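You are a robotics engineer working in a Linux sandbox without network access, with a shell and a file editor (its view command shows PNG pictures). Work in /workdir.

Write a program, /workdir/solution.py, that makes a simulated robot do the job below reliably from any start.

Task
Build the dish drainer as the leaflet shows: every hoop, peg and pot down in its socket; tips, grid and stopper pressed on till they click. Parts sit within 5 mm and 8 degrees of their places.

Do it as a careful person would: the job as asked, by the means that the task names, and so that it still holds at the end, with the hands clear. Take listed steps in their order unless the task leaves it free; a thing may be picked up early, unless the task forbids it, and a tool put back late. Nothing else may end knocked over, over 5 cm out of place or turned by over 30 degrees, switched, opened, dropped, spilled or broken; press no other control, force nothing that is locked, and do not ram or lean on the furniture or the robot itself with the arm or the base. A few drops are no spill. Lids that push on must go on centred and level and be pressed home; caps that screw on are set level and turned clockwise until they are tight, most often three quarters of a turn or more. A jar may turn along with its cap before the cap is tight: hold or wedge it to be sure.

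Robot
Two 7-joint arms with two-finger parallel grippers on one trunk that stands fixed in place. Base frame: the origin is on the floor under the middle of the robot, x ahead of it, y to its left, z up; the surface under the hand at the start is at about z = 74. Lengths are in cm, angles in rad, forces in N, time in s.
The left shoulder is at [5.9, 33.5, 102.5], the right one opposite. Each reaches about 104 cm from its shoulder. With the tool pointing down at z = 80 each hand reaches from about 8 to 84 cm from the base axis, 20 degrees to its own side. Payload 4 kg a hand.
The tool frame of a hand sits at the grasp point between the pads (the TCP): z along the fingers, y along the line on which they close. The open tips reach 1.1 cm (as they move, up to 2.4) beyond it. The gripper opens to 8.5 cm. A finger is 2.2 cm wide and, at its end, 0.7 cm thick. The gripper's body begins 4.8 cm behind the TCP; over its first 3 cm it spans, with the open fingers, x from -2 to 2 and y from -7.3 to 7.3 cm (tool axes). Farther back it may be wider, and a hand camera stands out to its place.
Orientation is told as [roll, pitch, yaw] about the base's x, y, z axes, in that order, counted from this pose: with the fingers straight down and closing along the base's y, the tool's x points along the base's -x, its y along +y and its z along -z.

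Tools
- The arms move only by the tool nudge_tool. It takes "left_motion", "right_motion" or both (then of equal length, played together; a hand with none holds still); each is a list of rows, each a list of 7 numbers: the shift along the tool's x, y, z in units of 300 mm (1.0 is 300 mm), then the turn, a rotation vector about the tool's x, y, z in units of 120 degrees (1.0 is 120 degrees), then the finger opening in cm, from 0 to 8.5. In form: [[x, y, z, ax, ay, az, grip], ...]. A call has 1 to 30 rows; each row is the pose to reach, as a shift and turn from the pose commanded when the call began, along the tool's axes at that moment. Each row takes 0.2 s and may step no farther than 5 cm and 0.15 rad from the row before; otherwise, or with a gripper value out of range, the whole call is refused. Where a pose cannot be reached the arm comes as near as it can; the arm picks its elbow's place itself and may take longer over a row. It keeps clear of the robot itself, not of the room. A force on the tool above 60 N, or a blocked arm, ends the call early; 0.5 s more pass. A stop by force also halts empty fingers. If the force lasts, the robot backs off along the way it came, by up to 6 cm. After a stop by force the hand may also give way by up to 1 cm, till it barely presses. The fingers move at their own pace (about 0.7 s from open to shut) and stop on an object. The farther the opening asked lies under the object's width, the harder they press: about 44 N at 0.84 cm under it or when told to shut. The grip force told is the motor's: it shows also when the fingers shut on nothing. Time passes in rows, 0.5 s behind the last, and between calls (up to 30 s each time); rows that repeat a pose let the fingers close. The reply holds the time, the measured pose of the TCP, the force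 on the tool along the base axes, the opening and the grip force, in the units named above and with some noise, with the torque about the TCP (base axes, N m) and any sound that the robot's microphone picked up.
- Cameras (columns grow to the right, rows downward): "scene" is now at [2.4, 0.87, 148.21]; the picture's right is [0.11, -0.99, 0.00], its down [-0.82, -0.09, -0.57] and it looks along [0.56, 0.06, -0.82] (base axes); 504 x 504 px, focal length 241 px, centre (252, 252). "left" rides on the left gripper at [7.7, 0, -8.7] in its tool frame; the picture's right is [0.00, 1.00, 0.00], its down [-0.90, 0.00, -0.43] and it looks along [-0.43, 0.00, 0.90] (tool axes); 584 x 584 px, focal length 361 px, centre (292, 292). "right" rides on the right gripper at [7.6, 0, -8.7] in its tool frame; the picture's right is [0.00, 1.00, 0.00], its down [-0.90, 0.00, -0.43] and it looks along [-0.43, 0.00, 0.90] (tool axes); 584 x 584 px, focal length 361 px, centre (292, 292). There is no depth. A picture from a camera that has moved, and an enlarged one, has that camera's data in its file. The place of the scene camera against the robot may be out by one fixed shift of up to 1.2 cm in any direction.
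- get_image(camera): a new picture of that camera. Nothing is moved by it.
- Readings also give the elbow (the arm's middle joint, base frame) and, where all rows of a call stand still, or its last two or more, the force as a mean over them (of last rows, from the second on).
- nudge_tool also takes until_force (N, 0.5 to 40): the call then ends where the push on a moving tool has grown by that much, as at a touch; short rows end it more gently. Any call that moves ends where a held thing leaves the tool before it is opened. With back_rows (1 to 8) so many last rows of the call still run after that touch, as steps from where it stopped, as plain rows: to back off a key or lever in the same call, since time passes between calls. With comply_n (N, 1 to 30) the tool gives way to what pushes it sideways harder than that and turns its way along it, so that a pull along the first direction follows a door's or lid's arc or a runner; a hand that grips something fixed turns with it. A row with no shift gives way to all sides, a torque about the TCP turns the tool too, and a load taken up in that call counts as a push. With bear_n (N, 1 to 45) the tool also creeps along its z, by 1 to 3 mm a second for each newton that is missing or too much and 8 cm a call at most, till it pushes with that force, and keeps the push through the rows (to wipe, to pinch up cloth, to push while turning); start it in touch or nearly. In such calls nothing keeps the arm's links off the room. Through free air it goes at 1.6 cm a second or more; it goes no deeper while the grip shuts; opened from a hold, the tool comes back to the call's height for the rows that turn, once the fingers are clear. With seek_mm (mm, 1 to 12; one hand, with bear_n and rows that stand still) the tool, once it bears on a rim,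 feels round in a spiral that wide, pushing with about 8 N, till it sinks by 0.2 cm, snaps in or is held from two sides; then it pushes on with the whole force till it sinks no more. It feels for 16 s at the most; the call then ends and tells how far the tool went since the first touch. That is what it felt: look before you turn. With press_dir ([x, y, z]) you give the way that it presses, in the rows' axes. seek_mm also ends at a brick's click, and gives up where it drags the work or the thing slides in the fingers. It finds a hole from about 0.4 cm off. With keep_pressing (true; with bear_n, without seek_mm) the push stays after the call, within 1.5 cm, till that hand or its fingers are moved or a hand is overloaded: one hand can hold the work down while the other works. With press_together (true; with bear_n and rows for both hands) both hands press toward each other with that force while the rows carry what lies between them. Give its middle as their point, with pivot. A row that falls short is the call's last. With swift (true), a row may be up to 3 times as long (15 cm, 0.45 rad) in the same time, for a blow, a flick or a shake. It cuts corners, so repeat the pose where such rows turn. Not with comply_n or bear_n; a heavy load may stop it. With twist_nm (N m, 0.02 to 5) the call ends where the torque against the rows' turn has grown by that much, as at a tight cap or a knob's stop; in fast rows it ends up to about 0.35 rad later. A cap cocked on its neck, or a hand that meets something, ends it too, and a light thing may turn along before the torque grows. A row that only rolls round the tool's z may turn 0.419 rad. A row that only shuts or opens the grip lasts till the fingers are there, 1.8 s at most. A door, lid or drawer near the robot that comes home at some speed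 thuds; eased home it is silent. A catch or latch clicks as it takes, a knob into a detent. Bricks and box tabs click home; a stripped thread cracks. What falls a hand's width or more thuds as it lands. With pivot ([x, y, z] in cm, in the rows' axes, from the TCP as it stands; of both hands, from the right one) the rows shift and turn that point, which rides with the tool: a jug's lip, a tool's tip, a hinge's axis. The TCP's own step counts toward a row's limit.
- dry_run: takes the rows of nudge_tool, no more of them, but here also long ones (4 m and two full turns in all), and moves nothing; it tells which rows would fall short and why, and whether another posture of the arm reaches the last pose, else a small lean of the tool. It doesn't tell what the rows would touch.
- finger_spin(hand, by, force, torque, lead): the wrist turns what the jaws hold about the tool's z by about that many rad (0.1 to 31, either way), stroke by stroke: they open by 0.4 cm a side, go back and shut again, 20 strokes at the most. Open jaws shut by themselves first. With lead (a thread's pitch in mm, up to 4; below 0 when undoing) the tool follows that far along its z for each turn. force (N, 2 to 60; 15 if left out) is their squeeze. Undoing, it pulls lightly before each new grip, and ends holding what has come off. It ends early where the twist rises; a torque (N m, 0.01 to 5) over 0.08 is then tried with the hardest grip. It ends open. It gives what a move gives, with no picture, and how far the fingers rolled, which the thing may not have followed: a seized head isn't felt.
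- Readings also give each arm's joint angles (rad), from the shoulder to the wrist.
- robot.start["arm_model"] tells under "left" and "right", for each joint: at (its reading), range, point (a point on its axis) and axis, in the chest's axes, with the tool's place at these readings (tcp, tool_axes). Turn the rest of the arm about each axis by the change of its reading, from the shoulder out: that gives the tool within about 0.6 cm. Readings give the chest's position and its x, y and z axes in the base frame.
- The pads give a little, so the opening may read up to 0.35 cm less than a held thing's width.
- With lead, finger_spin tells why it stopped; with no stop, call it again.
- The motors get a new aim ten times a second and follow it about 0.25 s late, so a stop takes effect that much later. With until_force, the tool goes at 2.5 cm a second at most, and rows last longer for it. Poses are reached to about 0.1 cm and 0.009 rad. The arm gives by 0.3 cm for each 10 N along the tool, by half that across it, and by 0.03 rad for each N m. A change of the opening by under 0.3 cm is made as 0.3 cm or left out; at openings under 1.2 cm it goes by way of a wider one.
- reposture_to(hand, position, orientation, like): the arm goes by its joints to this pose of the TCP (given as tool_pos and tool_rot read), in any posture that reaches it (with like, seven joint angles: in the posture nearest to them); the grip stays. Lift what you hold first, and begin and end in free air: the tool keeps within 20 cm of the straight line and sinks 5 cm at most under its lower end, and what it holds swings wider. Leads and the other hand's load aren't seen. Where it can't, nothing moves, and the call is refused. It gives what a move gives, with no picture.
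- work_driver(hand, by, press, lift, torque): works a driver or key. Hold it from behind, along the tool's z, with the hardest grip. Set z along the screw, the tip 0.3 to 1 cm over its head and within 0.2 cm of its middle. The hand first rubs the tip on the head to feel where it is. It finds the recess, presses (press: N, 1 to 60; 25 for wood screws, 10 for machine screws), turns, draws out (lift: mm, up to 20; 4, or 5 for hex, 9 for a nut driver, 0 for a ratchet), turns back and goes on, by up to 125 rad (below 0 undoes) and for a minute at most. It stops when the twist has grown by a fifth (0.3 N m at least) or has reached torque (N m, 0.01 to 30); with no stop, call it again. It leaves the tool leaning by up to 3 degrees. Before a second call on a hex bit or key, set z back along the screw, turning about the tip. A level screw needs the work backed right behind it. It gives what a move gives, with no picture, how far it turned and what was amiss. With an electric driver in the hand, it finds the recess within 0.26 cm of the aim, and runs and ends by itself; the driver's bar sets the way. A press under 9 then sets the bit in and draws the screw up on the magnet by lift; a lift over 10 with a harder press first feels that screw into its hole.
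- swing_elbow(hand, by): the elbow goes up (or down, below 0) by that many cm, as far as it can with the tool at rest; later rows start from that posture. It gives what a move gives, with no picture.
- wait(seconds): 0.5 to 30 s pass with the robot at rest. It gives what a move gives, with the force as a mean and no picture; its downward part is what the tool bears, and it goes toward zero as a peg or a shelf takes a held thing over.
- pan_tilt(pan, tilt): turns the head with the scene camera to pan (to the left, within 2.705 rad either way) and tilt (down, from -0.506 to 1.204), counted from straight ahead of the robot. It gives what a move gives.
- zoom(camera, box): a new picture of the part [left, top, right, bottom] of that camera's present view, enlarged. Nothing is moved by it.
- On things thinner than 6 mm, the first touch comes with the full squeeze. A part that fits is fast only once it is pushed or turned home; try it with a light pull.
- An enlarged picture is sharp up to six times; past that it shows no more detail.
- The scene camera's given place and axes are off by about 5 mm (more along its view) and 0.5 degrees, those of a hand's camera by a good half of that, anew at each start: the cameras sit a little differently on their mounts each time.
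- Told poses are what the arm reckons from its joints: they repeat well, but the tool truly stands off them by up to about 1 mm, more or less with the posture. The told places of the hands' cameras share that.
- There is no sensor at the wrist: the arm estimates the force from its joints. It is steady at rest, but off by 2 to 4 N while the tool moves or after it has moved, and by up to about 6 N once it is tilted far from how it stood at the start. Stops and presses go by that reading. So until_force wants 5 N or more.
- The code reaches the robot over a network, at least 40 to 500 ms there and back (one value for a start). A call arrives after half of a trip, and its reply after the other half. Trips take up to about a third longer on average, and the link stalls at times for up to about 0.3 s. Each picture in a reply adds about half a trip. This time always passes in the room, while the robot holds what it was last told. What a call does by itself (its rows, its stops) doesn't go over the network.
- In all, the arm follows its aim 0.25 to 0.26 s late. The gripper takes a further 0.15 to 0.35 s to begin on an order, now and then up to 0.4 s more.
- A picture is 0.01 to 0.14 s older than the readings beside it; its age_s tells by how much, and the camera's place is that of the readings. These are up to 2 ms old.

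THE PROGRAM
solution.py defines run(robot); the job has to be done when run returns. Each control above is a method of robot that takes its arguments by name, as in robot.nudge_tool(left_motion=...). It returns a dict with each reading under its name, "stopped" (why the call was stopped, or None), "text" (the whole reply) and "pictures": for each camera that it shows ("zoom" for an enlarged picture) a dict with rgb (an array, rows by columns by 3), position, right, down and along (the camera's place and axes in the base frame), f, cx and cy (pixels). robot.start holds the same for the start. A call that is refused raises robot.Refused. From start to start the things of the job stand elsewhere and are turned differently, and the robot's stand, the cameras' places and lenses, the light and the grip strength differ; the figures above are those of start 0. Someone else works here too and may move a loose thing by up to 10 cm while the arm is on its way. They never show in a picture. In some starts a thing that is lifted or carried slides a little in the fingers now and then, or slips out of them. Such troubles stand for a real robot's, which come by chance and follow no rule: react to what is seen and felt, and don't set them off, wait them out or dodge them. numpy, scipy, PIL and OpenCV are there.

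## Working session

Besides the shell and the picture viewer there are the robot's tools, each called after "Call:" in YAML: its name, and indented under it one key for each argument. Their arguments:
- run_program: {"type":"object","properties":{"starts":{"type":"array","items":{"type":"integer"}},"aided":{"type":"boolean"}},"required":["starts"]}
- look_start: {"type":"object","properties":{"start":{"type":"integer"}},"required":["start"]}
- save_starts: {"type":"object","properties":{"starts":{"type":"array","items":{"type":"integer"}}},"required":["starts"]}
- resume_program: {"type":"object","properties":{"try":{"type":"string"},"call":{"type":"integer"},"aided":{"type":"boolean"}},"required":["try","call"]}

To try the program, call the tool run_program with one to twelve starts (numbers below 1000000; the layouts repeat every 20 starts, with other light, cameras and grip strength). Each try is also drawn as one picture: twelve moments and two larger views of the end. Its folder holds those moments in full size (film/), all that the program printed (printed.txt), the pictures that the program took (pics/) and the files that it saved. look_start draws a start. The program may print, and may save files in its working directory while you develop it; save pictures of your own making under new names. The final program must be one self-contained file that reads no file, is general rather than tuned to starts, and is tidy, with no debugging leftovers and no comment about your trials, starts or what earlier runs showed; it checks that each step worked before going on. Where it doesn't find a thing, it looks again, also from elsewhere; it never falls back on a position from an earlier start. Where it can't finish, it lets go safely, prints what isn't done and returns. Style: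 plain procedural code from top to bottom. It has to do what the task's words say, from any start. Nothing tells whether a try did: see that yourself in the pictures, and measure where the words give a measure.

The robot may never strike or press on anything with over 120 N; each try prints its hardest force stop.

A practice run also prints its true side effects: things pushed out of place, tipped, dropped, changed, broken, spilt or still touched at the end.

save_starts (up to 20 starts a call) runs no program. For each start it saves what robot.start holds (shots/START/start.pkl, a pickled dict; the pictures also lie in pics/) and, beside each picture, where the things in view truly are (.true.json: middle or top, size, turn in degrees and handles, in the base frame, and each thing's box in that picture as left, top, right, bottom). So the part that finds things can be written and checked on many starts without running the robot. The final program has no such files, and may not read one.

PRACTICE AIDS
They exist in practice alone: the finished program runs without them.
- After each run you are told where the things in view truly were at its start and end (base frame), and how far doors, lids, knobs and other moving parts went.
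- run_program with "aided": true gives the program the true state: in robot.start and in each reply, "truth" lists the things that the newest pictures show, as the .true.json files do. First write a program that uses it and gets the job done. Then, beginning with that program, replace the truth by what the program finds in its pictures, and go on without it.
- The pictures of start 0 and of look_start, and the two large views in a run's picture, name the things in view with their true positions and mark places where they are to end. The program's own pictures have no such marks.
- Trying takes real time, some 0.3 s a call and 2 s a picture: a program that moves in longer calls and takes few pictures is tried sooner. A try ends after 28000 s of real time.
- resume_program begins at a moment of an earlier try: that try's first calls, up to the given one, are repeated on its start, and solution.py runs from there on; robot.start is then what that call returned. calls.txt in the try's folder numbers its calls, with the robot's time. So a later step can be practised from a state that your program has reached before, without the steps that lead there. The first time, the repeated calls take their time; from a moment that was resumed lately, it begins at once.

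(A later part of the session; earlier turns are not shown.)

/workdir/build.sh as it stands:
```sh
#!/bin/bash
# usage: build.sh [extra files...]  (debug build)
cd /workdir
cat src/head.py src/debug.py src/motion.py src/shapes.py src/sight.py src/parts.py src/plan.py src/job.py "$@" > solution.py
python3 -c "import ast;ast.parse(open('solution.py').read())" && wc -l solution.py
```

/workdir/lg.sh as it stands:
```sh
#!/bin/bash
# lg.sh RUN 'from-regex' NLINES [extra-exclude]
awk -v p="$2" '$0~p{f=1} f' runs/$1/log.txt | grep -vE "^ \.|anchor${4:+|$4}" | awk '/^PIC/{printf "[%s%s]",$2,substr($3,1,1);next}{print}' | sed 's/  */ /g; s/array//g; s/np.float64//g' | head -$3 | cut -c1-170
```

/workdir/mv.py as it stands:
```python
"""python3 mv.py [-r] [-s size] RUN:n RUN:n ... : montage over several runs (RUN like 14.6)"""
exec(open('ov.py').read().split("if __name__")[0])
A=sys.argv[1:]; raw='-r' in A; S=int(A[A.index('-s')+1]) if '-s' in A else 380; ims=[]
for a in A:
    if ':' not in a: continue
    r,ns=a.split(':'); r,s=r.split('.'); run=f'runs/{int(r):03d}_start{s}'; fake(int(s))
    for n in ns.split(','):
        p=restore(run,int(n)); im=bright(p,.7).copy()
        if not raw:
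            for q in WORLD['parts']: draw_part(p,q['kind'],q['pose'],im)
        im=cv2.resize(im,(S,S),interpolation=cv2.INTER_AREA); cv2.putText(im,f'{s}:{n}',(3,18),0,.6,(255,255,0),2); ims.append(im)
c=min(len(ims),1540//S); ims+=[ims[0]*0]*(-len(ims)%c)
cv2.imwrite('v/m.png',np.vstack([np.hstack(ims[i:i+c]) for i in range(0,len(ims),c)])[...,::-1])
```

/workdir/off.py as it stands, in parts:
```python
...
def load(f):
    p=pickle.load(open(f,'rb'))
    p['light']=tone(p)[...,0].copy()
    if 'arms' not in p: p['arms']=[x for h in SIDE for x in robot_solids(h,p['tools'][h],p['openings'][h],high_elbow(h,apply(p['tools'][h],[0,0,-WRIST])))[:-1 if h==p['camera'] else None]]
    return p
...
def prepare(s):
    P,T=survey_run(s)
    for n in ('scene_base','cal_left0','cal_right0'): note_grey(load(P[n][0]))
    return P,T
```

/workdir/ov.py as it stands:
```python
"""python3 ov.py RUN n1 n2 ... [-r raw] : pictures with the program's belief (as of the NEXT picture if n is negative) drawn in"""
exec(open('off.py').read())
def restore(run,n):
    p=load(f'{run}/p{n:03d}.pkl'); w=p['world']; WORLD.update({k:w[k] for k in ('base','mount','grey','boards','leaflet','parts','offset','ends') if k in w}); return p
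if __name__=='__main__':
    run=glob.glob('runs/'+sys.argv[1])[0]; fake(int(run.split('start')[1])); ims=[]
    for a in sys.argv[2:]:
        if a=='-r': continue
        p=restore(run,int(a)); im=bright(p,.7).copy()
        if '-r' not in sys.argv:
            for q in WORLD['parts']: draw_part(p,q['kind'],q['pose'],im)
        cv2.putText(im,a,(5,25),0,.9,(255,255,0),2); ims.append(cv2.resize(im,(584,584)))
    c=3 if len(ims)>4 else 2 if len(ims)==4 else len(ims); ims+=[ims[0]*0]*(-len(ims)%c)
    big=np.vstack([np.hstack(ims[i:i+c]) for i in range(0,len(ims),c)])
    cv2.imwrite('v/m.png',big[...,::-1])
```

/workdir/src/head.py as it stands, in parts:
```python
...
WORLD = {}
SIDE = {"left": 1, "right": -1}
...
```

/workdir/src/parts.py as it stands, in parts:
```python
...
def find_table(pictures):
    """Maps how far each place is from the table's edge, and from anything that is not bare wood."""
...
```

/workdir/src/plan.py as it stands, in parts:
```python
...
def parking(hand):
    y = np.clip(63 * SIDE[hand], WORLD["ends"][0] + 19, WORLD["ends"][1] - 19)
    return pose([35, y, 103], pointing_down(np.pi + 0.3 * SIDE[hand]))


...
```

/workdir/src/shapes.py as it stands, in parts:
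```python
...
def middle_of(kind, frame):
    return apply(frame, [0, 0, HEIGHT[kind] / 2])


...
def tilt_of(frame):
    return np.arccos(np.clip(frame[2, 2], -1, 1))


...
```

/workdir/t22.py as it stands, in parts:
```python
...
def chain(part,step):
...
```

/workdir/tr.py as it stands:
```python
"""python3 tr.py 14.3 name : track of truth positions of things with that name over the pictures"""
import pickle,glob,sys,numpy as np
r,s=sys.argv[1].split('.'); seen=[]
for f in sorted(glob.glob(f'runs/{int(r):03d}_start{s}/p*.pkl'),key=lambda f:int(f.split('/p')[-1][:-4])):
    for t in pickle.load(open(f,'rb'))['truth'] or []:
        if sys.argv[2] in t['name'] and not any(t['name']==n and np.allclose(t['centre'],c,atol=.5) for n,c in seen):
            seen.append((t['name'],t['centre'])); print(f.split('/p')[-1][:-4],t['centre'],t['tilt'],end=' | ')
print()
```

```bash
cd /workdir && grep -hE -B3 "LOST" runs/01[4-9]_*/log.txt | grep -vE "^PIC|^--" | awk '/FORCED/{skip=1;next} /^LOST/{ if(!skip) print prev "\n   " $0; skip=0; next} /^ \./{prev=$0}' | sed 's/  */ /g' | cut -c1-60,150-330 | head -50
```

```text
 . 841.2 r [ 57.22 -39.66 85.74] e [3.77 1.28 1.89] [-91. 32 hand): the held thing left the tool; the commanded 
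 LOST cutlery pot [ 57. -38.95 83.31]
 . 156.1 l [55.87 34.76 97.64] e [ 1.91 31.22 10.03] [ 5. -5and): the held thing left the tool; the commanded p 
 LOST low hoop [55.9 34.79 91.92]
 . 221.2 l [40.35 55.51 79.96] e [ 0.04 0.02 -0.02] [-1. 0. : the held thing left the tool; the commanded p 
 LOST low hoop [44.13 57.94 77.62]
 . 111.9 l [ 60.54 -0.87 102.52] e [-1.11 2.23 12.56] [ 27. ft hand): the held thing left the tool; the commanded ['heard: thud']
 LOST tall hoop [60.5 -1.46 96.08]
 . 815.3 r [ 53.24 -55.64 80.13] e [3.92 7.53 0.48] [-129. 6 hand): the held thing left the tool; the commanded ['hardest press of base, trunk or arm so far: 85 N']
 LOST tip [ 53.25 -55.14 77.81]
 . 1350.6 r [ 55.8 -37.52 78.88] e [-0.04 -0.08 -0.71] [-3. hand): the held thing left the tool; the commanded ['hardest press of base, trunk or arm so far: 85 N']
 LOST grid [ 56.09 -37.42 77.02]
 . 550.0 r [ 56.08 -30.07 87.4 ] e [-0.03 -0. -0.01] [-0. -1nd): the held thing left the tool; the commanded 
 LOST cutlery pot [ 56.08 -30.08 82.72]
 . 1096.4 r [ 50.73 -18.02 84.03] e [-0.16 5.15 -0.04] [ 96. hand): the held thing left the tool; the commanded 
 LOST brush pot [ 50.11 -19.97 83.18]
 . 444.2 l [37.2 8.39 97.11] e [1.44 3.08 7.29] [ -4. -2. 12 the held thing left the tool; the commanded p ['heard: thud']
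 LOST tall hoop [37.21 8.37 91.12]
```

```bash
cd /workdir && sed -n 280,296p runs/019_start7/log.txt | sed 's/  */ /g' | cut -c1-230; python3 mv.py -s 500 19.7:64,65,67,68 ; ls runs/019_start7 | grep -v pkl
```

```text
== ('peg', 0) 0 369.2
 . 374.0 l [48.38 31.17 96.69] e [ 0.01 0.12 -0.08] [-2. -3. -6.] F [-0.2, 0.3, 0.1] op 1.84 q [ 0.08 0.29 0.04 1.79 -0.01 0.97 -0.2 ] 
 . 376.8 l [ 35. 63.08 102.83] e [ 0. 0.08 -0.17] [-3. -6. 1.] F [-0.6, 0.5, -0.2] op 1.84 q [-0.58 0.28 0.32 1.6 -0.1 1.28 0.61] 
way ('right', False, 1.1, 'lean', array([10., 10.]), 'to', 0)
 . 380.7 r [ 45.19 -30.93 95.01] e [ 0.05 -0.04 0.11] [-1. 5. -7.] F [1.1, -0.9, 0.5] op 2.48 q [ 0.35 0.22 0.44 1.98 -0.25 0.84 0.72] 
PIC 65 right
before grasp peg [ 0.03 0.06 -0. ] 0.81 0.92 T [ 0.02 -0.06 -0. ] tilt 0/0
 . 383.7 r [ 46.45 -30.17 89. ] e [0.04 0.02 0.01] [-4. 0. -5.] F [1.6, 0.4, 1.2] op 2.48 q [ 0.3 0.35 0.38 2.04 -0.36 0.65 0.81] 
 . 386.6 r [ 46.43 -30.16 85.01] e [ 0.02 0.03 -0.01] [-2. 1. -6.] F [0.7, 0.5, 3.6] op 2.48 q [ 0.24 0.43 0.31 2.09 -0.43 0.53 0.89] {'until_force': 9} 
 . 388.6 r [ 46.45 -30.14 85.05] e [0.03 0.04 0.03] [-1. -1. 6.] F [1.5, 0.0, 3.3] op 1.4 q [ 0.24 0.43 0.31 2.09 -0.43 0.53 0.9 ] 
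FORCED DROP peg
 . 393.6 r [ 46.41 -30.12 86.53] e [-0.02 0.05 -1.5 ] [-2. -2. 4.] F [-0.7, 0.1, 0.4] op 1.4 q [ 0.26 0.4 0.33 2.08 -0.4 0.58 0.86] ing left the tool 
LOST peg [ 46.62 -30. 81.72]
== ('peg', 0) 1 393.6
hunt peg [ 46.62 -30. 81.72]
 . 397.0 r [ 34.96 -63.08 102.92] e [-0.04 -0.08 -0.08] [ 3. 1. -2.] F [0.3, -0.1, 1.4] op 1.4 q [-0.22 0.34 0.82 1.59 -0.25 1.32 0.77] ['heard: thud, thud']
MOVED cutlery pot [-41.6 -39.8 2.7] [array([ 42.7, -37.3, 79.7])]
calls.txt
film
film.png
log.txt
pics
printed.txt
solution.py
```

```bash
cd /workdir && ./lg.sh 019_start18 "FORCED DROP low" 34 "elbow|correction| fit " | cut -c1-150; echo; ./lg.sh 019_start40 "FORCED DROP tall" 14 "elbow|correction| fit "| cut -c1-150; echo;  ./lg.sh 019_start40 "FORCED DROP low" 10 "elbow|correction| fit "| cut -c1-150; echo; ./lg.sh 019_start48 "FORCED DROP tip" 10 "elbow|correction| fit "| cut -c1-150; echo; ./lg.sh 019_start59 "FORCED DROP stop" 10 "elbow|correction| fit "| cut -c1-150
```

```text
FORCED DROP low hoop
LOST low hoop [52.18 26.29 81.85]
== ('low hoop', 0) 1 341.0
hunt low hoop [52.18 26.29 81.85]
[59s][60s][61s][62s][63s][64s][65s][66s][67s][68s]base [0.37, 0.12] 10
[69l][70l][71s]examined low hoop [0.78, 0.78] [51.99 22.15 75.59] 75 T [-0.01 0.05 -0.01] tilt 75/76
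way ('left', False, 4.5, 'lean', ([35., 40.]), 'to', 0)
[72l]before grasp low hoop [-0.02 0.11 0.03] 0.84 1.0 T [-0. 0.15 -0.01] tilt 76/76
[73s][74l] held low hoop [0.87, 0.82, 0.76] [-0.12 -0.02 0.06] 0.01 T [ 0. 0.09 -0.26] tilt 0/1
 inserted low hoop left -0.12
 clicked False -0.12
== ('low hoop', 0) 2 391.9
[75s][76l]checked ('low hoop', 0) 0.1 1.48 rise -1.01 T [-0.11 0.81 -2.13] tilt 5/17
[77l][78s][79l]checked ('low hoop', 0) 0.06 1.43 rise -0.03 T [-0.12 1.13 -1.15] tilt 1/17
[80l][81s][82l]checked ('low hoop', 0) 0.07 1.76 rise -0.28 T [-0.17 0.9 -1.4 ] tilt 4/17
== ('low hoop', 0) 3 406.9
hunt low hoop [56.03 -0.3 78.5 ]
[83s][84s][85s][86s][87s][88s][89s][90s][91s][92s]base [0.36, 0.11] 10
[93l][94l][95s]examined low hoop [0.09, 0.32, 0.31, 0.88] [56.24 -1.12 79.78] 17 T [ 0.04 0.08 -0.12] tilt 17/17
way ('left', False, 4.6, 'lean', ([23., 40.]), 'to', 0)
[96l]before grasp low hoop [-0.03 -0.03 -0. ] 0.92 0.91 T [ 0.01 0.06 -0.12] tilt 17/17
missed low hoop 4.0702881356518645 2.2
== ('low hoop', 0) 4 445.9
[97l][98l][99s]examined low hoop [0.19, 0.19, 0.27, 0.86] [56.27 -1.21 79.82] 17 T [-0.03 -0.01 -0.08] tilt 17/18
way ('left', False, 5.0, 'lean', ([23., 40.]), 'to', 0)
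[100l]before grasp low hoop [-0.01 0.04 0.01] 0.9 0.93 T [-0.06 0. -0.08] tilt 17/18
missed low hoop 4.071881250392352 2.17
== ('low hoop', 0) 5 467.5
[101l][102l][103s]examined low hoop [0.81, 0.22] [56.24 -1.18 80.06] 17 T [-0.06 0.12 0.16] tilt 17/19
way ('left', False, 5.9, 'lean', ([53., 70.]), 'to', 0)
[104l]before grasp low hoop [ 0.02 -0.07 -0.02] 0.81 0.93 T [-0.03 0.07 0.14] tilt 16/19
missed low hoop 3.7851681434947153 2.2
== ('low hoop', 0) 6 488.1
[105l][106l][107s]examined low hoop [0.9, 0.9] [56.03 -0.08 78.87] 0 T [-0.07 0.02 0.07] tilt 0/0

FORCED DROP tall hoop
LOST tall hoop [57.76 49.71 82.05]
== ('tall hoop', 1) 1 209.1
hunt tall hoop [57.76 49.71 82.05]
[43s][44s][45s][46s][47s][48s][49s][50s][51s][52s]base [0.11, 0.44] 15
[53l][54l][55s]examined tall hoop [0.1, 0.16, 0.16, 0.2, 0.17] [47.14 85.67 77.79] 104 T [ 4.44 6.47 -14.21] tilt 104/35
[56l][57l][58s]examined tall hoop [0.21, 0.18, 0.16, 0.24, 0.21] [49.99 77.11 79.74] 0 T [ -3.31 7.81 -11.56] tilt 0/34
[59l][60l][61s]examined tall hoop [0.11, 0.2, 0.15, 0.2, 0.19] [43.21 84.03 74.65] 90 T [ 0.11 2.13 -18.45] tilt 90/18
[62l][63l][64l][65l][66s]examined tall hoop [0.09, 0.11, 0.18, 0.17, 0.2] [40.67 78.49 80.69] 46 T [ 3.07 6.59 -8.71] tilt 46/17
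[67l][68l][69s]examined tall hoop [0.13, 0.15, 0.13, 0.16, 0.19] [49.16 85.53 79. ] 90 T [ 0.96 1.53 -13.6 ] tilt 90/18
[70l][71l][72l][73l][74s]examined tall hoop [0.12, 0.18, 0.22, 0.31, 0.17] [40.92 86.05 76.89] 90 T [ 5.42 5.55 -17.01] tilt 90/18
[75l][76l][77s]examined tall hoop [0.14, 0.25, 0.2, 0.33, 0.27] [44.64 79.73 78.69] 90 T [ -2.86 6.13 -11.11] tilt 90/34
[78r][79r][80l][81l][82s]examined tall hoop [0.11, 0.16, 0.13, 0.24, 0.23] [41.7 83.47 78.93] 70 T [ 4.3 10.77 -11.27] tilt 70/17
[83l][84l][85s]examined tall hoop [0.1, 0.09, 0.12, 0.2, 0.21] [44.88 85.69 79.55] 80 T [ 3.98 0.59 -11.55] tilt 80/17

FORCED DROP low hoop
LOST low hoop [56.96 28.6 94.37]
== ('low hoop', 0) 1 737.8
hunt low hoop [56.96 28.6 94.37]
[175s][176s][177s][178s][179s][180s][181s][182s][183s][184s]base [0.14, 0.42] 11
[185l][186l][187s]examined low hoop [0.03, 0.06, 0.17, 0.13, 0.14] [75.2 21.81 74.61] 90 T [-5.4 7.21 -0.29] tilt 90/90
[188l][189l][190s]examined low hoop [0.08, 0.13, 0.03, 0.19, 0.2] [79.53 17.11 76.21] 90 T [-1.07 2.51 1.31] tilt 90/90
[191l][192l][193l][194l][195s]examined low hoop [-0.0, 0.17, 0.12, 0.41, 0.64] [80.63 14.76 74.85] 90 T [ 0.03 0.16 -0.05] tilt 90/90
[196l][197l][198s]examined low hoop [0.74, 0.73, 0.22, 0.73, 0.12] [80.66 14.62 74.65] 90 T [ 0.06 0.02 -0.25] tilt 90/90
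way None

FORCED DROP tip
LOST tip [51.01 -9.2 88.86]
== ('tip', 1) 1 459.4
hunt tip [51.01 -9.2 88.86]
[102s][103s][104s][105s][106s][107s][108s][109s][110s][111s]base [0.07, 0.21] 2
[112r][113l][114s]examined tip [0.53, 1.0] [51.13 -8.83 75.65] 180 T [0.03 0.07 0.05] tilt 180/180
way None
== ('tip', 1) 2 497.9
[115r][116r][117s]examined tip [1.03, 1.03] [51.17 -8.87 75.64] 180 T [0.07 0.03 0.04] tilt 180/180
way None

FORCED DROP stopper
LOST stopper [ 47.5 -10.96 88.48]
== ('stopper', 0) 1 160.9
hunt stopper [ 47.5 -10.96 88.48]
[31s][32s][33s][34s][35s][36s][37s][38s][39s][40s]base [0.48, 0.09] 18
[41r][42r][43s]examined stopper [0.82, 0.82] [ 46.07 -12.97 75.2 ] 113 
way None
== ('stopper', 0) 2 193.6
[44r][45r][46s]examined stopper [0.75, 0.75] [ 46.05 -12.94 75.2 ] 113 
way None
```

```bash
cd /workdir && python3 mv.py -s 400 19.18:75,76,93,106 19.40:52,198 19.48:113,114 19.59:42,43; ./lg.sh 019_start18 "examined low hoop .0.9, 0.9" 30 "elbow|correction| fit " | cut -c1-130; grep -n "examined tall hoop" runs/019_start40/log.txt | awk -F'T ' '{print $1}' | grep -E "0\.[6-9]" | head -5 | cut -c1-130
```

```text
examined low hoop [0.9, 0.9] [56.03 -0.08 78.87] 0 T [-0.07 0.02 0.07] tilt 0/0
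way ('left', False, 4.8, 'lean', ([50., 50.]), 'to', 0)
[108l]before grasp low hoop [-0.03 -0.06 -0.01] 0.88 0.9 T [-0.1 -0. 0.06] tilt 0/0
missed low hoop 5.072978049043115 2.2
== ('low hoop', 0) 7 507.1
[109l][110l][111s]examined low hoop [0.93, 0.92] [56.11 -0.06 78.87] 0 T [0.01 0.04 0.07] tilt 0/0
way ('left', False, 6.3, 'lean', ([40., 40.]), 'to', 0)
[112l]before grasp low hoop [ 0.04 -0.07 -0.01] 0.83 0.85 T [ 0.04 -0.01 0.06] tilt 0/0
missed low hoop 4.421491689849304 2.17
== ('low hoop', 0) 8 530.0
[113l][114l][115s]examined low hoop [0.64, 0.64, 0.45, 0.81] [56.13 -0.26 78.68] 4 T [ 0.03 0.04 -0.22] tilt 4/4
way ('right', False, 6.3, 'lean', ([26., 30.]), 'to', 0)
[116r]before grasp low hoop [ 0.04 -0.02 0.01] 0.81 0.85 T [-0.01 -0. -0.21] tilt 4/4
missed low hoop 4.435313308556928 2.2
== ('low hoop', 0) 9 566.9
[117r][118l][119s]examined low hoop [0.78, 0.78] [56.09 -0.46 78.88] 0 T [-0.01 -0.16 -0.02] tilt 0/4
way ('left', False, 6.6, 'lean', ([50., 50.]), 'to', 0)
[120l]before grasp low hoop [ 0.06 0.04 -0.01] 0.87 0.84 T [ 0.01 -0.14 -0.02] tilt 1/4
missed low hoop 5.143547671702919 2.2
== ('low hoop', 0) 10 589.8
[121l][122l][123s]examined low hoop [0.77, 0.77] [56.1 -0.43 78.88] 0 T [-0. -0.13 -0.02] tilt 0/4
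way ('right', False, 10.2, 'lean', ([30., 30.]), 'to', 0)
[124r]before grasp low hoop [-0.04 0.16 -0. ] 0.82 0.91 T [-0.03 -0.06 -0.03] tilt 2/4
missed low hoop 4.30045313403771 2.2
== ('low hoop', 0) 11 617.8
[125r][126l][127s]examined low hoop [0.68, 0.68, 0.33, 0.79] [56.14 -0.27 78.79] 4 T [ 0.04 0.03 -0.11] tilt 4/4
way ('left', False, 10.9, 'lean', ([26., 30.]), 'to', 0)
[128l]before grasp low hoop [ 0.02 -0.1 -0. ] 0.86 0.85 T [ 0.03 -0.04 -0.11] tilt 3/4
missed low hoop 4.658550469734948 2.2
== ('low hoop', 0) 12 652.1
229:examined tall hoop [0.09, 0.11, 0.18, 0.17, 0.2] [40.67 78.49 80.69] 46 
251:examined tall hoop [0.12, 0.18, 0.22, 0.31, 0.17] [40.92 86.05 76.89] 90 
413:examined tall hoop [0.76, 0.76] [78.72 67.49 74.61] 90 
481:examined tall hoop [0.78, 0.78] [52.45 15.49 76.31] 91 
506:examined tall hoop [0.75, 0.81] [ 51.6  -48.    74.61] 90 
```

View /workdir/v/m.png

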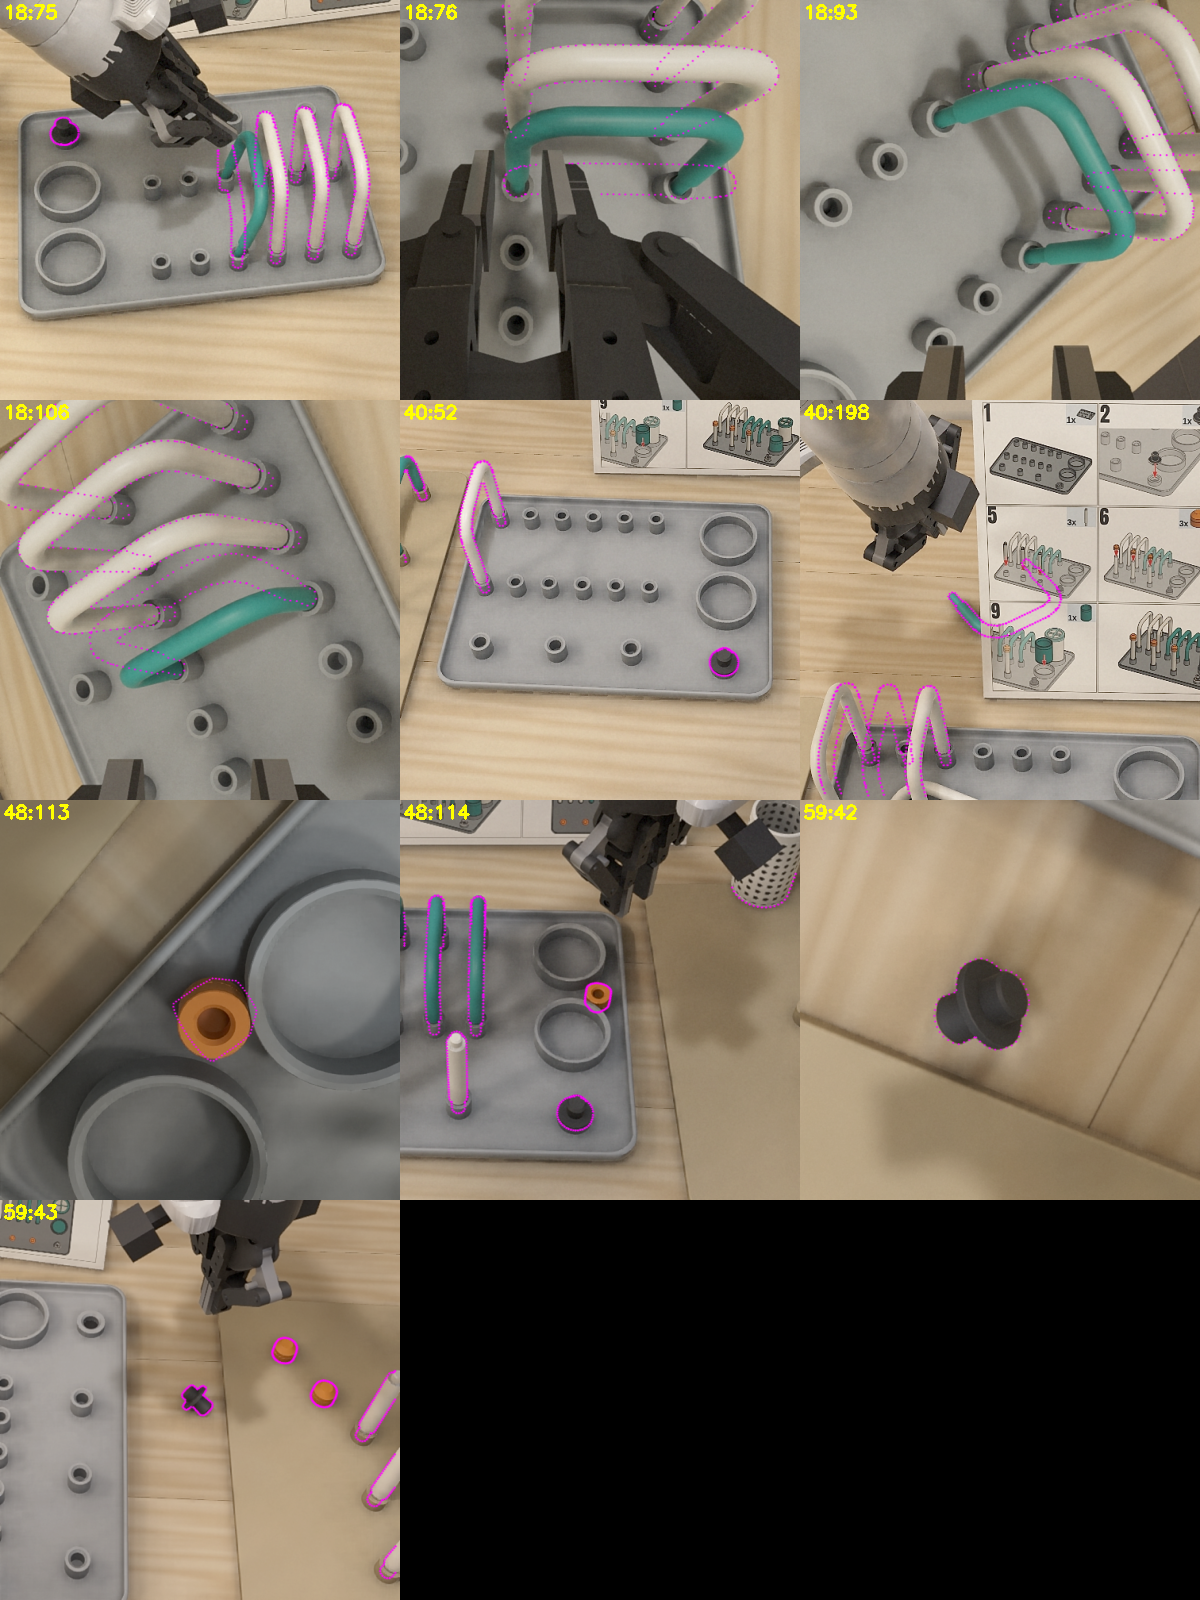

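```bash
cd /workdir && awk '/^PIC 74 /{f=1} f' runs/019_start18/log.txt | head -12 | sed 's/  */ /g' | sed 's/q \[[^]]*\]//' | cut -c1-200; awk '/^PIC 96 /{f=1} f' runs/019_start18/log.txt | head -7 | sed 's/  */ /g' | sed 's/q \[[^]]*\]//'| cut -c1-200; python3 tr.py 19.18 'tall hoop' | tail -8 | cut -c1-200; sed -n '/^def gripper_solids/,/^def robot_solids/p' src/shapes.py; python3 mv.py -s 600 19.18:73,74
```

```text
PIC 74 left
 anchor 0.39 9 0.42 3 [0.01 0.05] [59.4 3.98]
 held low hoop [0.87, 0.82, 0.76] [-0.12 -0.02 0.06] 0.01 T [ 0. 0.09 -0.26] tilt 0/1
 correction [-0.09 0.09 -0.04] 0.013
 . 383.0 l [60.12 2.09 82.27] e [-0.04 -0. -0.02] [-2. -0. 4.] F [3.5, 1.6, -1.5] op 1.24  
 . 388.8 l [60.19 2.09 79.82] e [ 0.03 -0. 0.28] [-2. -0. 4.] F [3.1, 3.1, 1.1] op 1.24  {'until_force': 7.5} row 23 (left hand): the force on the tool changed by as much as 
 inserted low hoop left -0.12
 clicked False -0.12
 . 390.4 l [60.19 2.09 79.82] e [0. 0. 0.] [ 0. 0. -2.] F [3.2, 2.8, 0.1] op 1.8  
 . 391.9 l [60.15 2.09 84.85] e [-0.04 0. 0.03] [ 1. -1. -1.] F [2.9, 3.1, -2.3] op 1.8  
== ('low hoop', 0) 2 391.9
PIC 75 scene
PIC 96 left
before grasp low hoop [-0.03 -0.03 -0. ] 0.92 0.91 T [ 0.01 0.06 -0.12] tilt 17/17
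 . 442.6 l [60.46 0.37 87.15] e [-0.06 -0.02 -0.02] [2. 1. 1.] F [2.8, 0.8, -0.9] op 2.2  
 . 444.6 l [60.6 0.4 85.35] e [0.08 0.01 4.07] [-5. -3. 1.] F [1.9, 2.2, -0.9] op 2.17  {'until_force': 9} row 7 (left hand): the force on the tool changed by as much as w 
 . 445.9 l [60.48 0.37 89.38] e [-0.12 -0.03 0.03] [ 9. 1. -2.] F [3.3, 1.8, -0.8] op 2.2  
missed low hoop 4.0702881356518645 2.2
== ('low hoop', 0) 4 445.9
001 [52.0, 45.7, 80.6] 0 | 001 [67.0, 45.2, 80.6] 0 | 001 [51.8, 38.2, 80.6] 0 | 044 [57.6, -10.4, 83.9] 0 | 046 [57.7, -10.4, 80.5] 0 | 049 [57.2, -6.9, 83.7] 0 | 051 [57.2, -6.9, 80.5] 0 | 054 [56.5
def gripper_solids(opening):
    """Fingers, links, body, wrist and, last, the camera, in the tool frame."""
    w, tip = opening / 2, finger_length(opening)
    solids = []
    for s in (-1, 1):
        solids += [block([-1.1, s * w, tip - 3.75], [1.1, s * (w + 0.75), tip]),
                   block([-1.1, s * (w + 0.75), tip - 3.75], [1.1, s * (w + 1.5), tip - 1.7]),
                   block([-1.4, s * (w + 0.2), tip - 4.4], [1.4, s * (w + 2.3), tip - 3.75]),
                   block([-1.95, s * (w + 0.2), -4.8], [1.95, s * (w + 3.1), tip - 4.4])]
    near, far = max(w + 3.1, 4.8), max(w + 2.8, 6.0)
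    return solids + [block([-1.95, -near, -6.3], [1.95, near, -4.8]),
                     block([-1.95, -far, -10.5], [1.95, far, -6.3]),
                     block([-3.9, -3.9, -25], [3.9, 3.9, -7.8], 3.9),
                     block([-5.5, -5.5, -36], [5.5, 5.5, -25], 5.5),
                     block([-5.7, -1.4, -13.3], [-3, 1.4, -8.3]),
                     block([3, -4.5, -19], [7.6, 4.5, -13.5]),
                     block([4.5, -1.4, -13.5], [9.8, 1.4, -7.7])]


def robot_solids(hand, tool, opening, elbow):
```

View /workdir/v/m.png

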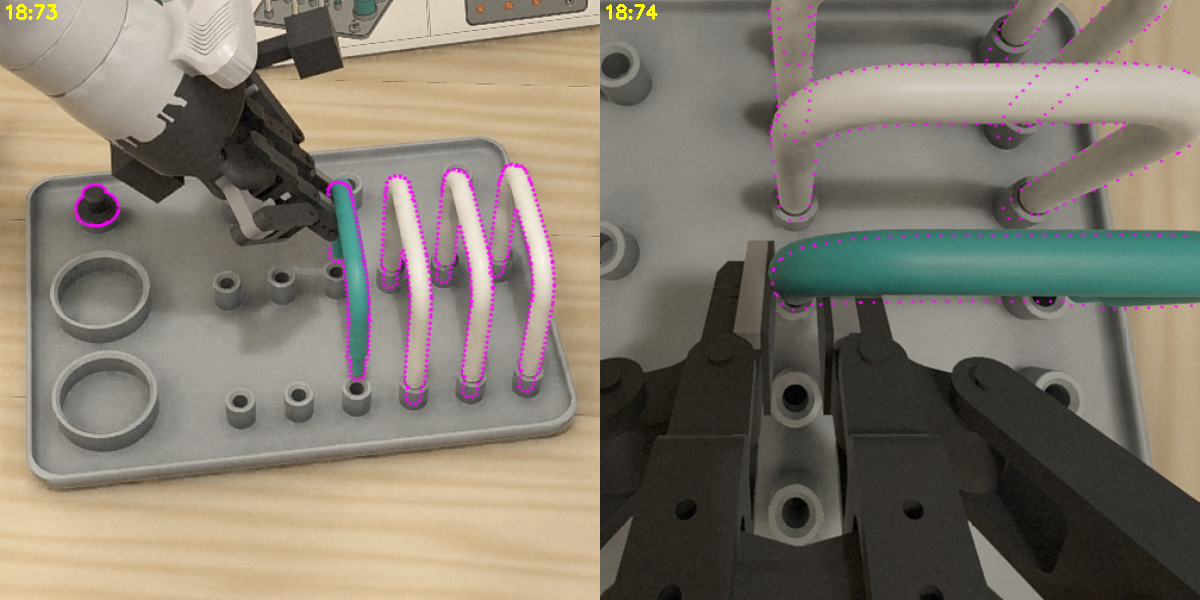

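```bash
cd /workdir && for r in runs/019_*; do echo -n "${r#runs/019_start}: "; awk '/^LOST/{if(k)printf "?| "; k=1; s=$0; sub(/LOST /,"",s); printf "%s -> ", s; kind=$2; n=0; next} k&&/^examined/{n++; if ($0 ~ /0\.[6-9][0-9]?\]|1\.[0-9]+\]|\[0\.[6-9]|, 0\.[6-9]/){ match($0,/\] \[[^]]*\] [0-9]+/); printf "%s n%d| ", substr($0,RSTART+2,RLENGTH-2), n; k=0}}' $r/log.txt | sed 's/  */ /g; s/\.[0-9]*//g'; echo; done; grep -h "MOVED peg tip\|heard: thud" runs/019_start18/log.txt runs/019_start59/log.txt | cut -c1-50 | head; python3 tr.py 19.59 'peg tip' | tr '|' '\n' | tail -6;  python3 tr.py 19.18 'peg tip' | tr '|' '\n' | tail -12
```

```text
18: low hoop [52 26 81] -> [51 22 75] 75 n1| tip [ 41 -20 87] -> [76 66 74] 0 n10| 
40: tall hoop [57 49 82] -> [49 77 79] 0 n2| low hoop [56 28 94] -> [79 17 76] 90 n2| peg [43 2 85] -> [43 2 80] 0 n1| 
41: tall hoop [32 38 96 ] -> [14 45 74] 90 n1| low hoop [43 21 94 ] -> [43 25 75 ] 90 n1| 
44: low hoop [46 40 85] -> [46 40 78] 0 n1| grid [47 -8 88] -> [ 47 -10 75] 10 n1| 
48: tip [51 -9 88] -> [51 -8 75] 180 n1| 
49: stopper [ 29 -24 82] -> [ 29 -24 76] 0 n3| grid [ 41 -16 88] -> [ 41 -16 75] 0 n1| brush pot [36 -2 81] -> [35 -7 77 ] 78 n1| 
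54: tall hoop [45 30 91] -> [45 33 78] 38 n1| tip [ 31 -33 78 ] -> [ 38 -35 75] 90 n1| brush pot [50 -5 91] -> [ 50 -14 77] 90 n1| brush pot [ 50 -19 83] -> [ 53 -18 77] 90 n1| 
55: stopper [ 44 -22 88] -> [ 34 -19 76] 113 n3| tall hoop [37 8 91] -> [20 32 74] 90 n9| peg [ 45 -17 83] -> [ 39 -22 75] 90 n1| tip [40 -9 88] -> [42 -8 75] 180 n1| 
59: stopper [ 47 -10 88] -> [ 46 -12 75 ] 113 n1| tip [28 -2 90] -> [48 68 75] 135 n2| grid [ 43 -35 81 ] -> [ 43 -36 75] 0 n1| 
7: peg [ 46 -30 81] -> [31 36 78] 144 n2| peg [52 -3 83] -> [52 -3 80] 0 n1| peg [50 -9 85] -> [57 -3 75] 90 n1| 
 257 [29.9, -3.4, 87.7] 1 
 259 [30.7, -3.0, 87.9] 4 
 267 [30.1, -1.8, 85.6] 1 
 273 [37.0, -3.4, 87.8] 0 
 277 [37.6, -2.0, 85.6] 0 
 
001 [41.3, -20.1, 74.9] 0 
 001 [41.5, -35.9, 75.3] 35 
 001 [53.1, -26.1, 75.7] 0 
 262 [68.0, -8.1, 87.8] 1 
 266 [69.4, -7.8, 85.6] 0 
 272 [111.8, 17.6, 1.1] 90 
 400 [69.6, -0.8, 88.0] 5 
 404 [68.1, -0.4, 85.6] 1 
 
```

```bash
cd /workdir && cat t23.py | head -40; cat t22.py; cat src/shapes.py | sed -n '1,/^def gripper_solids/p'
```

```text
"""top views of the NOWAY cases"""
exec(open('t22.py').read().split("if __name__")[0])
def restore_case(f):
    s,step,state=pickle.load(open(f,'rb')); fake(s); WORLD.update(state); WORLD.update(unexplored=False); WORLD['aim']={h:parking(h) for h in SIDE}
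    part=next(p for p in WORLD['parts'] if p['kind']==step[0] and p['place'] is None); return s,step,part
if __name__=='__main__':
    ims=[]
    for n in sys.argv[1:]:
        s,step,part=restore_case(f'v/noway_{n}_0.pkl'); c=middle_of(part['kind'],part['pose']); g=level_grid(c[0]+np.linspace(14,-14,250),c[1]+np.linspace(14,-14,250),0).reshape(-1,3); H=np.zeros(len(g)); M=np.zeros(len(g),bool)
        near=[x for x in scene_solids(part) if distances(packed([x]),[c]).min()<20]
        for z in np.arange(.3,13,.5):
            H[distances(packed(near),g+[0,0,74+z]).min(0)<0]=z; M|=distances(packed(part_solids(part['kind'],part['pose'])),g+[0,0,74+z]).min(0)<0
        im=cv2.applyColorMap((np.sqrt(H/13)*255).astype(np.uint8).reshape(250,250),cv2.COLORMAP_VIRIDIS); im[M.reshape(250,250)]=(0,0,255); cv2.putText(im,n,(3,14),0,.5,(255,255,255),1); ims.append(np.pad(im,((1,1),(1,1),(0,0))))
    ims+=[ims[0]*0]*(-len(ims)%5); cv2.imwrite('v/m.png',np.vstack([np.hstack(ims[i:i+5]) for i in range(0,len(ims),5)]))
"""dropped part at random place -> is there a chain of ways?  python3 t22.py 'range(20)' [seed]"""
exec(open('off.py').read())
import io,copy
LOG=io.StringIO()
reachable=lambda h,w:True
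def settle(k,F):
    tl=np.degrees(tilt_of(F)); rest=0 if tl<=RIGHTS_ITSELF.get(k,0)+5 else min(RESTS[k],key=lambda r:abs(r-tl)); c=middle_of(k,F)
    R=turn(unit(np.cross(UP,F[:3,2]))*np.radians(rest-tl))@F[:3,:3]
    return resting(k,R,c,floor_height(c[None])[0])
def chain(part,step):
    out=[]
    for det in range(7):
        WORLD['shunned']=[]; w=choose_way(part,step,det)
        if w is None: return out+['NOWAY']
        out.append(f"{'d' if w['detour'] else 's'}{w['cost']:.0f}")
        if not w['detour']: return out
        part['pose']=settle(part['kind'],w['goal'])
    return out+['LONG']
if __name__=='__main__':
  seed=int(sys.argv[2]) if len(sys.argv)>2 else 0
  for s in eval(sys.argv[1]):
    rng=np.random.default_rng(s+100*seed)
    P,T=prepare(s); W=pickle.load(open(f'v/world{s}.pkl','rb')); WORLD.update(W); find_table([load(P['scene'][0])]); WORLD.update(unexplored=False,ends=(min(WORLD['ends'][0],-77.),100.)); WORLD['aim']={h:parking(h) for h in SIDE}
    for step in SEATS:
        k=step[0]; part=next(p for p in WORLD['parts'] if p['kind']==k and p['place'] is None)
        if rng.random()<.5:
            a,b=middle_of(k,part['pose']),seat_pose(step)[:3,3]; pack=packed(scene_solids(part))
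            for _ in range(999):
                c=a+rng.random()*(b-a)+[*rng.normal(0,5,2),0]; R=yawed(rng.uniform(0,7))@turn([0,np.radians(rng.choice(RESTS[k][1:] or [0])),0]); fl=floor_height(c[None])[0]; G=resting(k,R,c,fl)
                if table_margin(c[None])[0]>3 and distances(pack,apply(G,SURFACE[k])).min()>-.05: break
            part['pose']=G; t0=time.time(); state=copy.deepcopy({x:WORLD[x] for x in ('base','boards','leaflet','parts','table','ends')}); out=chain(part,step)
            print(s,step,'floor',round(fl-74,1),'tilt',round(np.degrees(tilt_of(G))),c[:2].round(),' '.join(out),f'{time.time()-t0:.0f}s',flush=True)
            if out[-1] in ('NOWAY','LONG'): pickle.dump((s,step,state),open(f'v/noway_{s}_{k.replace(" ","")}{step[1]}_{seed}.pkl','wb'))
        part.update(place=step,pose=seat_pose(step))


# ---------------------------------------------------------------- shapes
# A piece is a convex body of revolution: (frame, rings), each ring a height and a radius.
# A solid is an upright slab with rounded corners: (frame, half sizes of its core, corner radius).

def frame_along(origin, axis):
    """A frame with its z along the axis and its y level."""
    axis = unit(axis)
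    return pose(origin, yawed(np.arctan2(axis[1], axis[0])) @ turn([0, np.arccos(np.clip(axis[2], -1, 1)), 0]))


def lathe(*rings):
    return np.eye(4), np.array(rings, float)


def rod(start, end, radius):
    length = np.linalg.norm(np.subtract(end, start))
    return frame_along(start, np.subtract(end, start)), np.array([[0, radius], [length, radius]])


def hoop_pieces(height):
    bend = [(2.25 + 2.25 * np.cos(a), height - 2.85 + 2.25 * np.sin(a)) for a in np.linspace(0, np.pi / 2, 4)]
    line = [(0, y, z) for y, z in [(4.5, 1.9)] + bend + [(-y, z) for y, z in bend[::-1]] + [(-4.5, 1.9)]]
    return ([rod((0, y, 0), (0, y, 1.9), 0.42) for y in (-4.5, 4.5)]
            + [rod(a, b, 0.6) for a, b in zip(line, line[1:])])


def piece_points(piece, count=32):
    frame, rings = piece
    angles = np.arange(count) * 2 * np.pi / count
    return apply(frame, np.concatenate([np.c_[r * np.cos(angles), r * np.sin(angles), np.full(count, z)]
                                        for z, r in rings]))


def piece_solid(piece):
    frame, rings = piece
    low, high = rings[0, 0], rings[-1, 0]
    return frame @ pose([0, 0, (low + high) / 2]), np.array([0, 0, (high - low) / 2]), rings[:, 1].max()


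def block(low, high, radius=0.0):
    low, high = np.minimum(low, high), np.maximum(low, high)
    return pose((low + high) / 2), (high - low) / 2 - [radius, radius, 0], radius


def placed(frame, solids):
    return [(frame @ own, half, radius) for own, half, radius in solids]


def packed(solids):
    frames, halves, radii = (np.array(column, np.float32) for column in zip(*solids))
    return frames[:, :3, :3], -np.einsum("ni,nij->nj", frames[:, :3, 3], frames[:, :3, :3]), halves, radii


def distances(pack, points):
    """Signed distance of each point (columns) from each solid (rows)."""
    rotations, shifts, halves, radii = pack
    beyond = np.abs(np.asarray(points, np.float32) @ rotations + shifts[:, None]) - halves[:, None]
    x, y, z = beyond[..., 0], beyond[..., 1], beyond[..., 2]
    side = np.hypot(np.maximum(x, 0), np.maximum(y, 0)) + np.minimum(np.maximum(x, y), 0) - radii[:, None]
    return np.hypot(np.maximum(side, 0), np.maximum(z, 0)) + np.minimum(np.maximum(side, z), 0)


def piece_surface(piece, spacing):
    frame, rings = piece
    profile = np.r_[[[rings[0, 0], 0]], rings, [[rings[-1, 0], 0]]]
    steps = [np.linspace(a, b, int(np.linalg.norm(b - a) / spacing) + 1, endpoint=False)
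             for a, b in zip(profile, profile[1:])]
    return np.concatenate([piece_points((frame, [ring]), int(6.3 * ring[1] / spacing) + 2)
                           for ring in np.concatenate(steps)])


PIECES = {
    "stopper": [lathe((0, 0.63), (0.12, 0.75), (0.85, 0.75)), lathe((0.85, 1.4), (1.15, 1.4)),
                lathe((1.15, 0.7), (2.5, 0.78), (2.7, 0.6))],
    "tall hoop": hoop_pieces(11.47),
    "low hoop": hoop_pieces(8.17),
    "peg": [lathe((0, 0.42), (0.12, 0.52), (1.9, 0.52)), lathe((1.9, 0.72), (10.0, 0.72)),
            lathe((10.0, 0.47), (10.7, 0.47), (10.8, 0.37))],
    "tip": [lathe((0, 1.05), (0.85, 1.05), (1.35, 1.0), (1.88, 0.56))],
    "cutlery pot": [lathe((0, 2.47), (0.2, 2.65), (9.8, 2.65))],
    "grid": [lathe((0, 3.0), (0.85, 3.0), (1.25, 2.95))],
    "brush pot": [lathe((0, 2.47), (0.2, 2.65), (6.6, 2.65))],
}
CLOUDS = {kind: [piece_points(piece) for piece in pieces] for kind, pieces in PIECES.items()}
HEIGHT = {kind: np.concatenate(clouds)[:, 2].max() for kind, clouds in CLOUDS.items()}
SURFACE = {kind: np.concatenate([piece_surface(piece, 0.4 if HEIGHT[kind] < 3 else 0.8) for piece in pieces])
           for kind, pieces in PIECES.items()}


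def finger_length(opening):
    """How far the fingertips reach beyond the TCP."""
    return np.sqrt(5.75 ** 2 - (opening / 2 - 0.57) ** 2) - 3.3


def gripper_solids(opening):
```

```bash
cd /workdir && sed -n '/^def robot_solids/,$p' src/shapes.py; cat > t24.py <<'EOF'
"""world of a run's picture -> planner.  python3 t24.py 19.40:PIC kind k"""
exec(open('t22.py').read().split("if __name__")[0])
import glob
def from_picture(spec, kind, at=None):
    r, n = spec.split(':'); a, b = r.split('.'); p = pickle.load(open(f'runs/{int(a):03d}_start{b}/p{int(n):03d}.pkl', 'rb'))
    s = int(b) % 20; P, T = prepare(s); WORLD.update(pickle.load(open(f'v/world{s}.pkl', 'rb'))); find_table([load(P['scene'][0])])
    WORLD.update({k: v for k, v in p['world'].items() if k in ('base', 'boards', 'leaflet', 'parts', 'ends')}); WORLD.update(unexplored=False, held=None); WORLD['aim'] = {h: parking(h) for h in SIDE}
    ps = [q for q in WORLD['parts'] if q['kind'] == kind and q['place'] is None]
    return min(ps, key=lambda q: np.linalg.norm(middle_of(kind, q['pose'])[:2] - at))
if __name__ == '__main__':
    for spec, step, at in [('19.40:%s' % sys.argv[1], ('tall hoop', 1), (52, 15)), ('19.40:199', ('low hoop', 0), (80, 15)), ('19.48:115', ('tip', 1), (51, -9)), ('19.59:44', ('stopper', 0), (46, -13))]:
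        part = from_picture(spec, step[0], at); print(spec, middle_of(step[0], part['pose']), np.degrees(tilt_of(part['pose'])))
        state = copy.deepcopy({x: WORLD[x] for x in ('base', 'boards', 'leaflet', 'parts', 'table', 'ends')})
        others = [q for q in state['parts'] if q['kind'] == step[0] and q['place'] is None]; me = min(others, key=lambda q: np.abs(q['pose'] - part['pose']).sum()); state['parts'] = [me] + [q for q in state['parts'] if q is not me]
        pickle.dump((int(spec.split('.')[1].split(':')[0]) % 20, step, state), open(f'v/noway_r{spec[3:5]}_{step[0].replace(" ", "")}_0.pkl', 'wb'))
        print(chain(part, step))
EOF
n=$(awk '/examined tall hoop .0.78, 0.78/{f=1} f&&/^PIC/{print $2; exit}' runs/019_start40/log.txt); echo $n; ./build.sh; python3 t24.py $n; python3 t23.py r40_tallhoop r40_lowhoop r48_tip r59_stopper
```

```text
def robot_solids(hand, tool, opening, elbow):
    wrist = apply(tool, [0, 0, -WRIST])
    return ([piece_solid(rod(SHOULDER[hand], elbow, 6.0)), piece_solid(rod(elbow, wrist, 5.5))]
            + placed(tool, gripper_solids(opening)))


def arm_solids(hand):
    return robot_solids(hand, tool_pose(hand), reading(hand, "opening"), reading(hand, "elbow"))


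def part_solids(kind, frame):
    return placed(frame, [piece_solid(piece) for piece in PIECES[kind]])


def middle_of(kind, frame):
    return apply(frame, [0, 0, HEIGHT[kind] / 2])


def lowest(kind, frame):
    return apply(frame, np.concatenate(CLOUDS[kind]))[:, 2].min()


def tilt_of(frame):
    return np.arccos(np.clip(frame[2, 2], -1, 1))


def fixture_solids():
    """The base with its sockets, the table, the boards and the leaflet."""
    table = block([-50, -150, TABLE - 10], [200, 150, TABLE])
    if WORLD["base"] is None:
        return [table]
    solids = [block([*-BASE_HALF, 0], [*BASE_HALF, BASE_FLOOR], 1.5)]
    for s in (-1, 1):
        solids += [block([-BASE_HALF[0] + 1, s * BASE_HALF[1], 0], [BASE_HALF[0] - 1, s * (BASE_HALF[1] - 0.4), 1.5]),
                   block([s * BASE_HALF[0], -BASE_HALF[1] + 1, 0], [s * (BASE_HALF[0] - 0.4), BASE_HALF[1] - 1, 1.5])]
    solids += [block([x - r, y - r, 0], [x + r, y + r, z], r) for (x, y, z), _, r in SOCKETS.values()]
    solids = placed(WORLD["base"], solids) + [table]
    for frame, holders in WORLD["boards"].values():
        solids += placed(frame, [block([*-BOARD_HALF, 0], [*BOARD_HALF, BOARD_TOP], 1.0)]
                         + [block([x - r, y - r, 0], [x + r, y + r, 2.4], r) for x, y, r in holders])
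    return solids + leaflet_solids()


def leaflet_solids():
    if WORLD["leaflet"] is None:
        return []
    return (placed(WORLD["leaflet"] @ LEAFLET_LEAN, [block([-0.4, -21.5, 0], [1.5, 21.5, 30.5])])
            + placed(WORLD["leaflet"], [block([0, -21.5, 0], [16, 21.5, 1])]))


def scene_solids(leave_out=None):
    """Everything known to stand on the table."""
    return fixture_solids() + [solid for part in WORLD["parts"] if part is not leave_out
                               for solid in part_solids(part["kind"], part["pose"])]


def floor_height(points):
    """Height of the table, a board or the base's floor under these points."""
    heights = np.full(np.shape(points)[:-1], TABLE)
    plates = [(frame, BOARD_HALF, BOARD_TOP) for frame, _ in WORLD["boards"].values()]
    for frame, half, top in plates + [(WORLD["base"], BASE_HALF, BASE_FLOOR)]:
        heights[(np.abs(apply(inverse(frame), points)[..., :2]) < half).all(-1)] = TABLE + top
    return heights


def surface_points(half, radius, spacing):
    """Points all over a solid's surface, in its own frame."""
    size = half + [radius, radius, 0]
    counts = np.ceil(2 * size / spacing).astype(int) + 1
    grid = np.stack(np.meshgrid(*(np.linspace(-1, 1, count) for count in counts), indexing="ij"), -1).reshape(-1, 3)
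    points = grid[np.abs(grid).max(1) > 0.999] * size
    core = np.clip(points[:, :2], -half[:2], half[:2])
    out = points[:, :2] - core
    points[:, :2] = core + out * np.minimum(1, radius / (np.linalg.norm(out, axis=1, keepdims=True) + 1e-9))
    return points
158
2123 solution.py
19.40:158 [52.45 15.49 76.31] 90.72233216348748
['d6', 'd5', 'd5', 'd5', 'd5', 'd5', 'd5', 'LONG']
19.40:199 [80.66 14.62 74.65] 90.0302477845672
['NOWAY']
19.48:115 [51.13 -8.83 75.65] 179.98951407548535
['NOWAY']
19.59:44 [ 46.07 -12.97  75.2 ] 113.02194881291851
['NOWAY']
```

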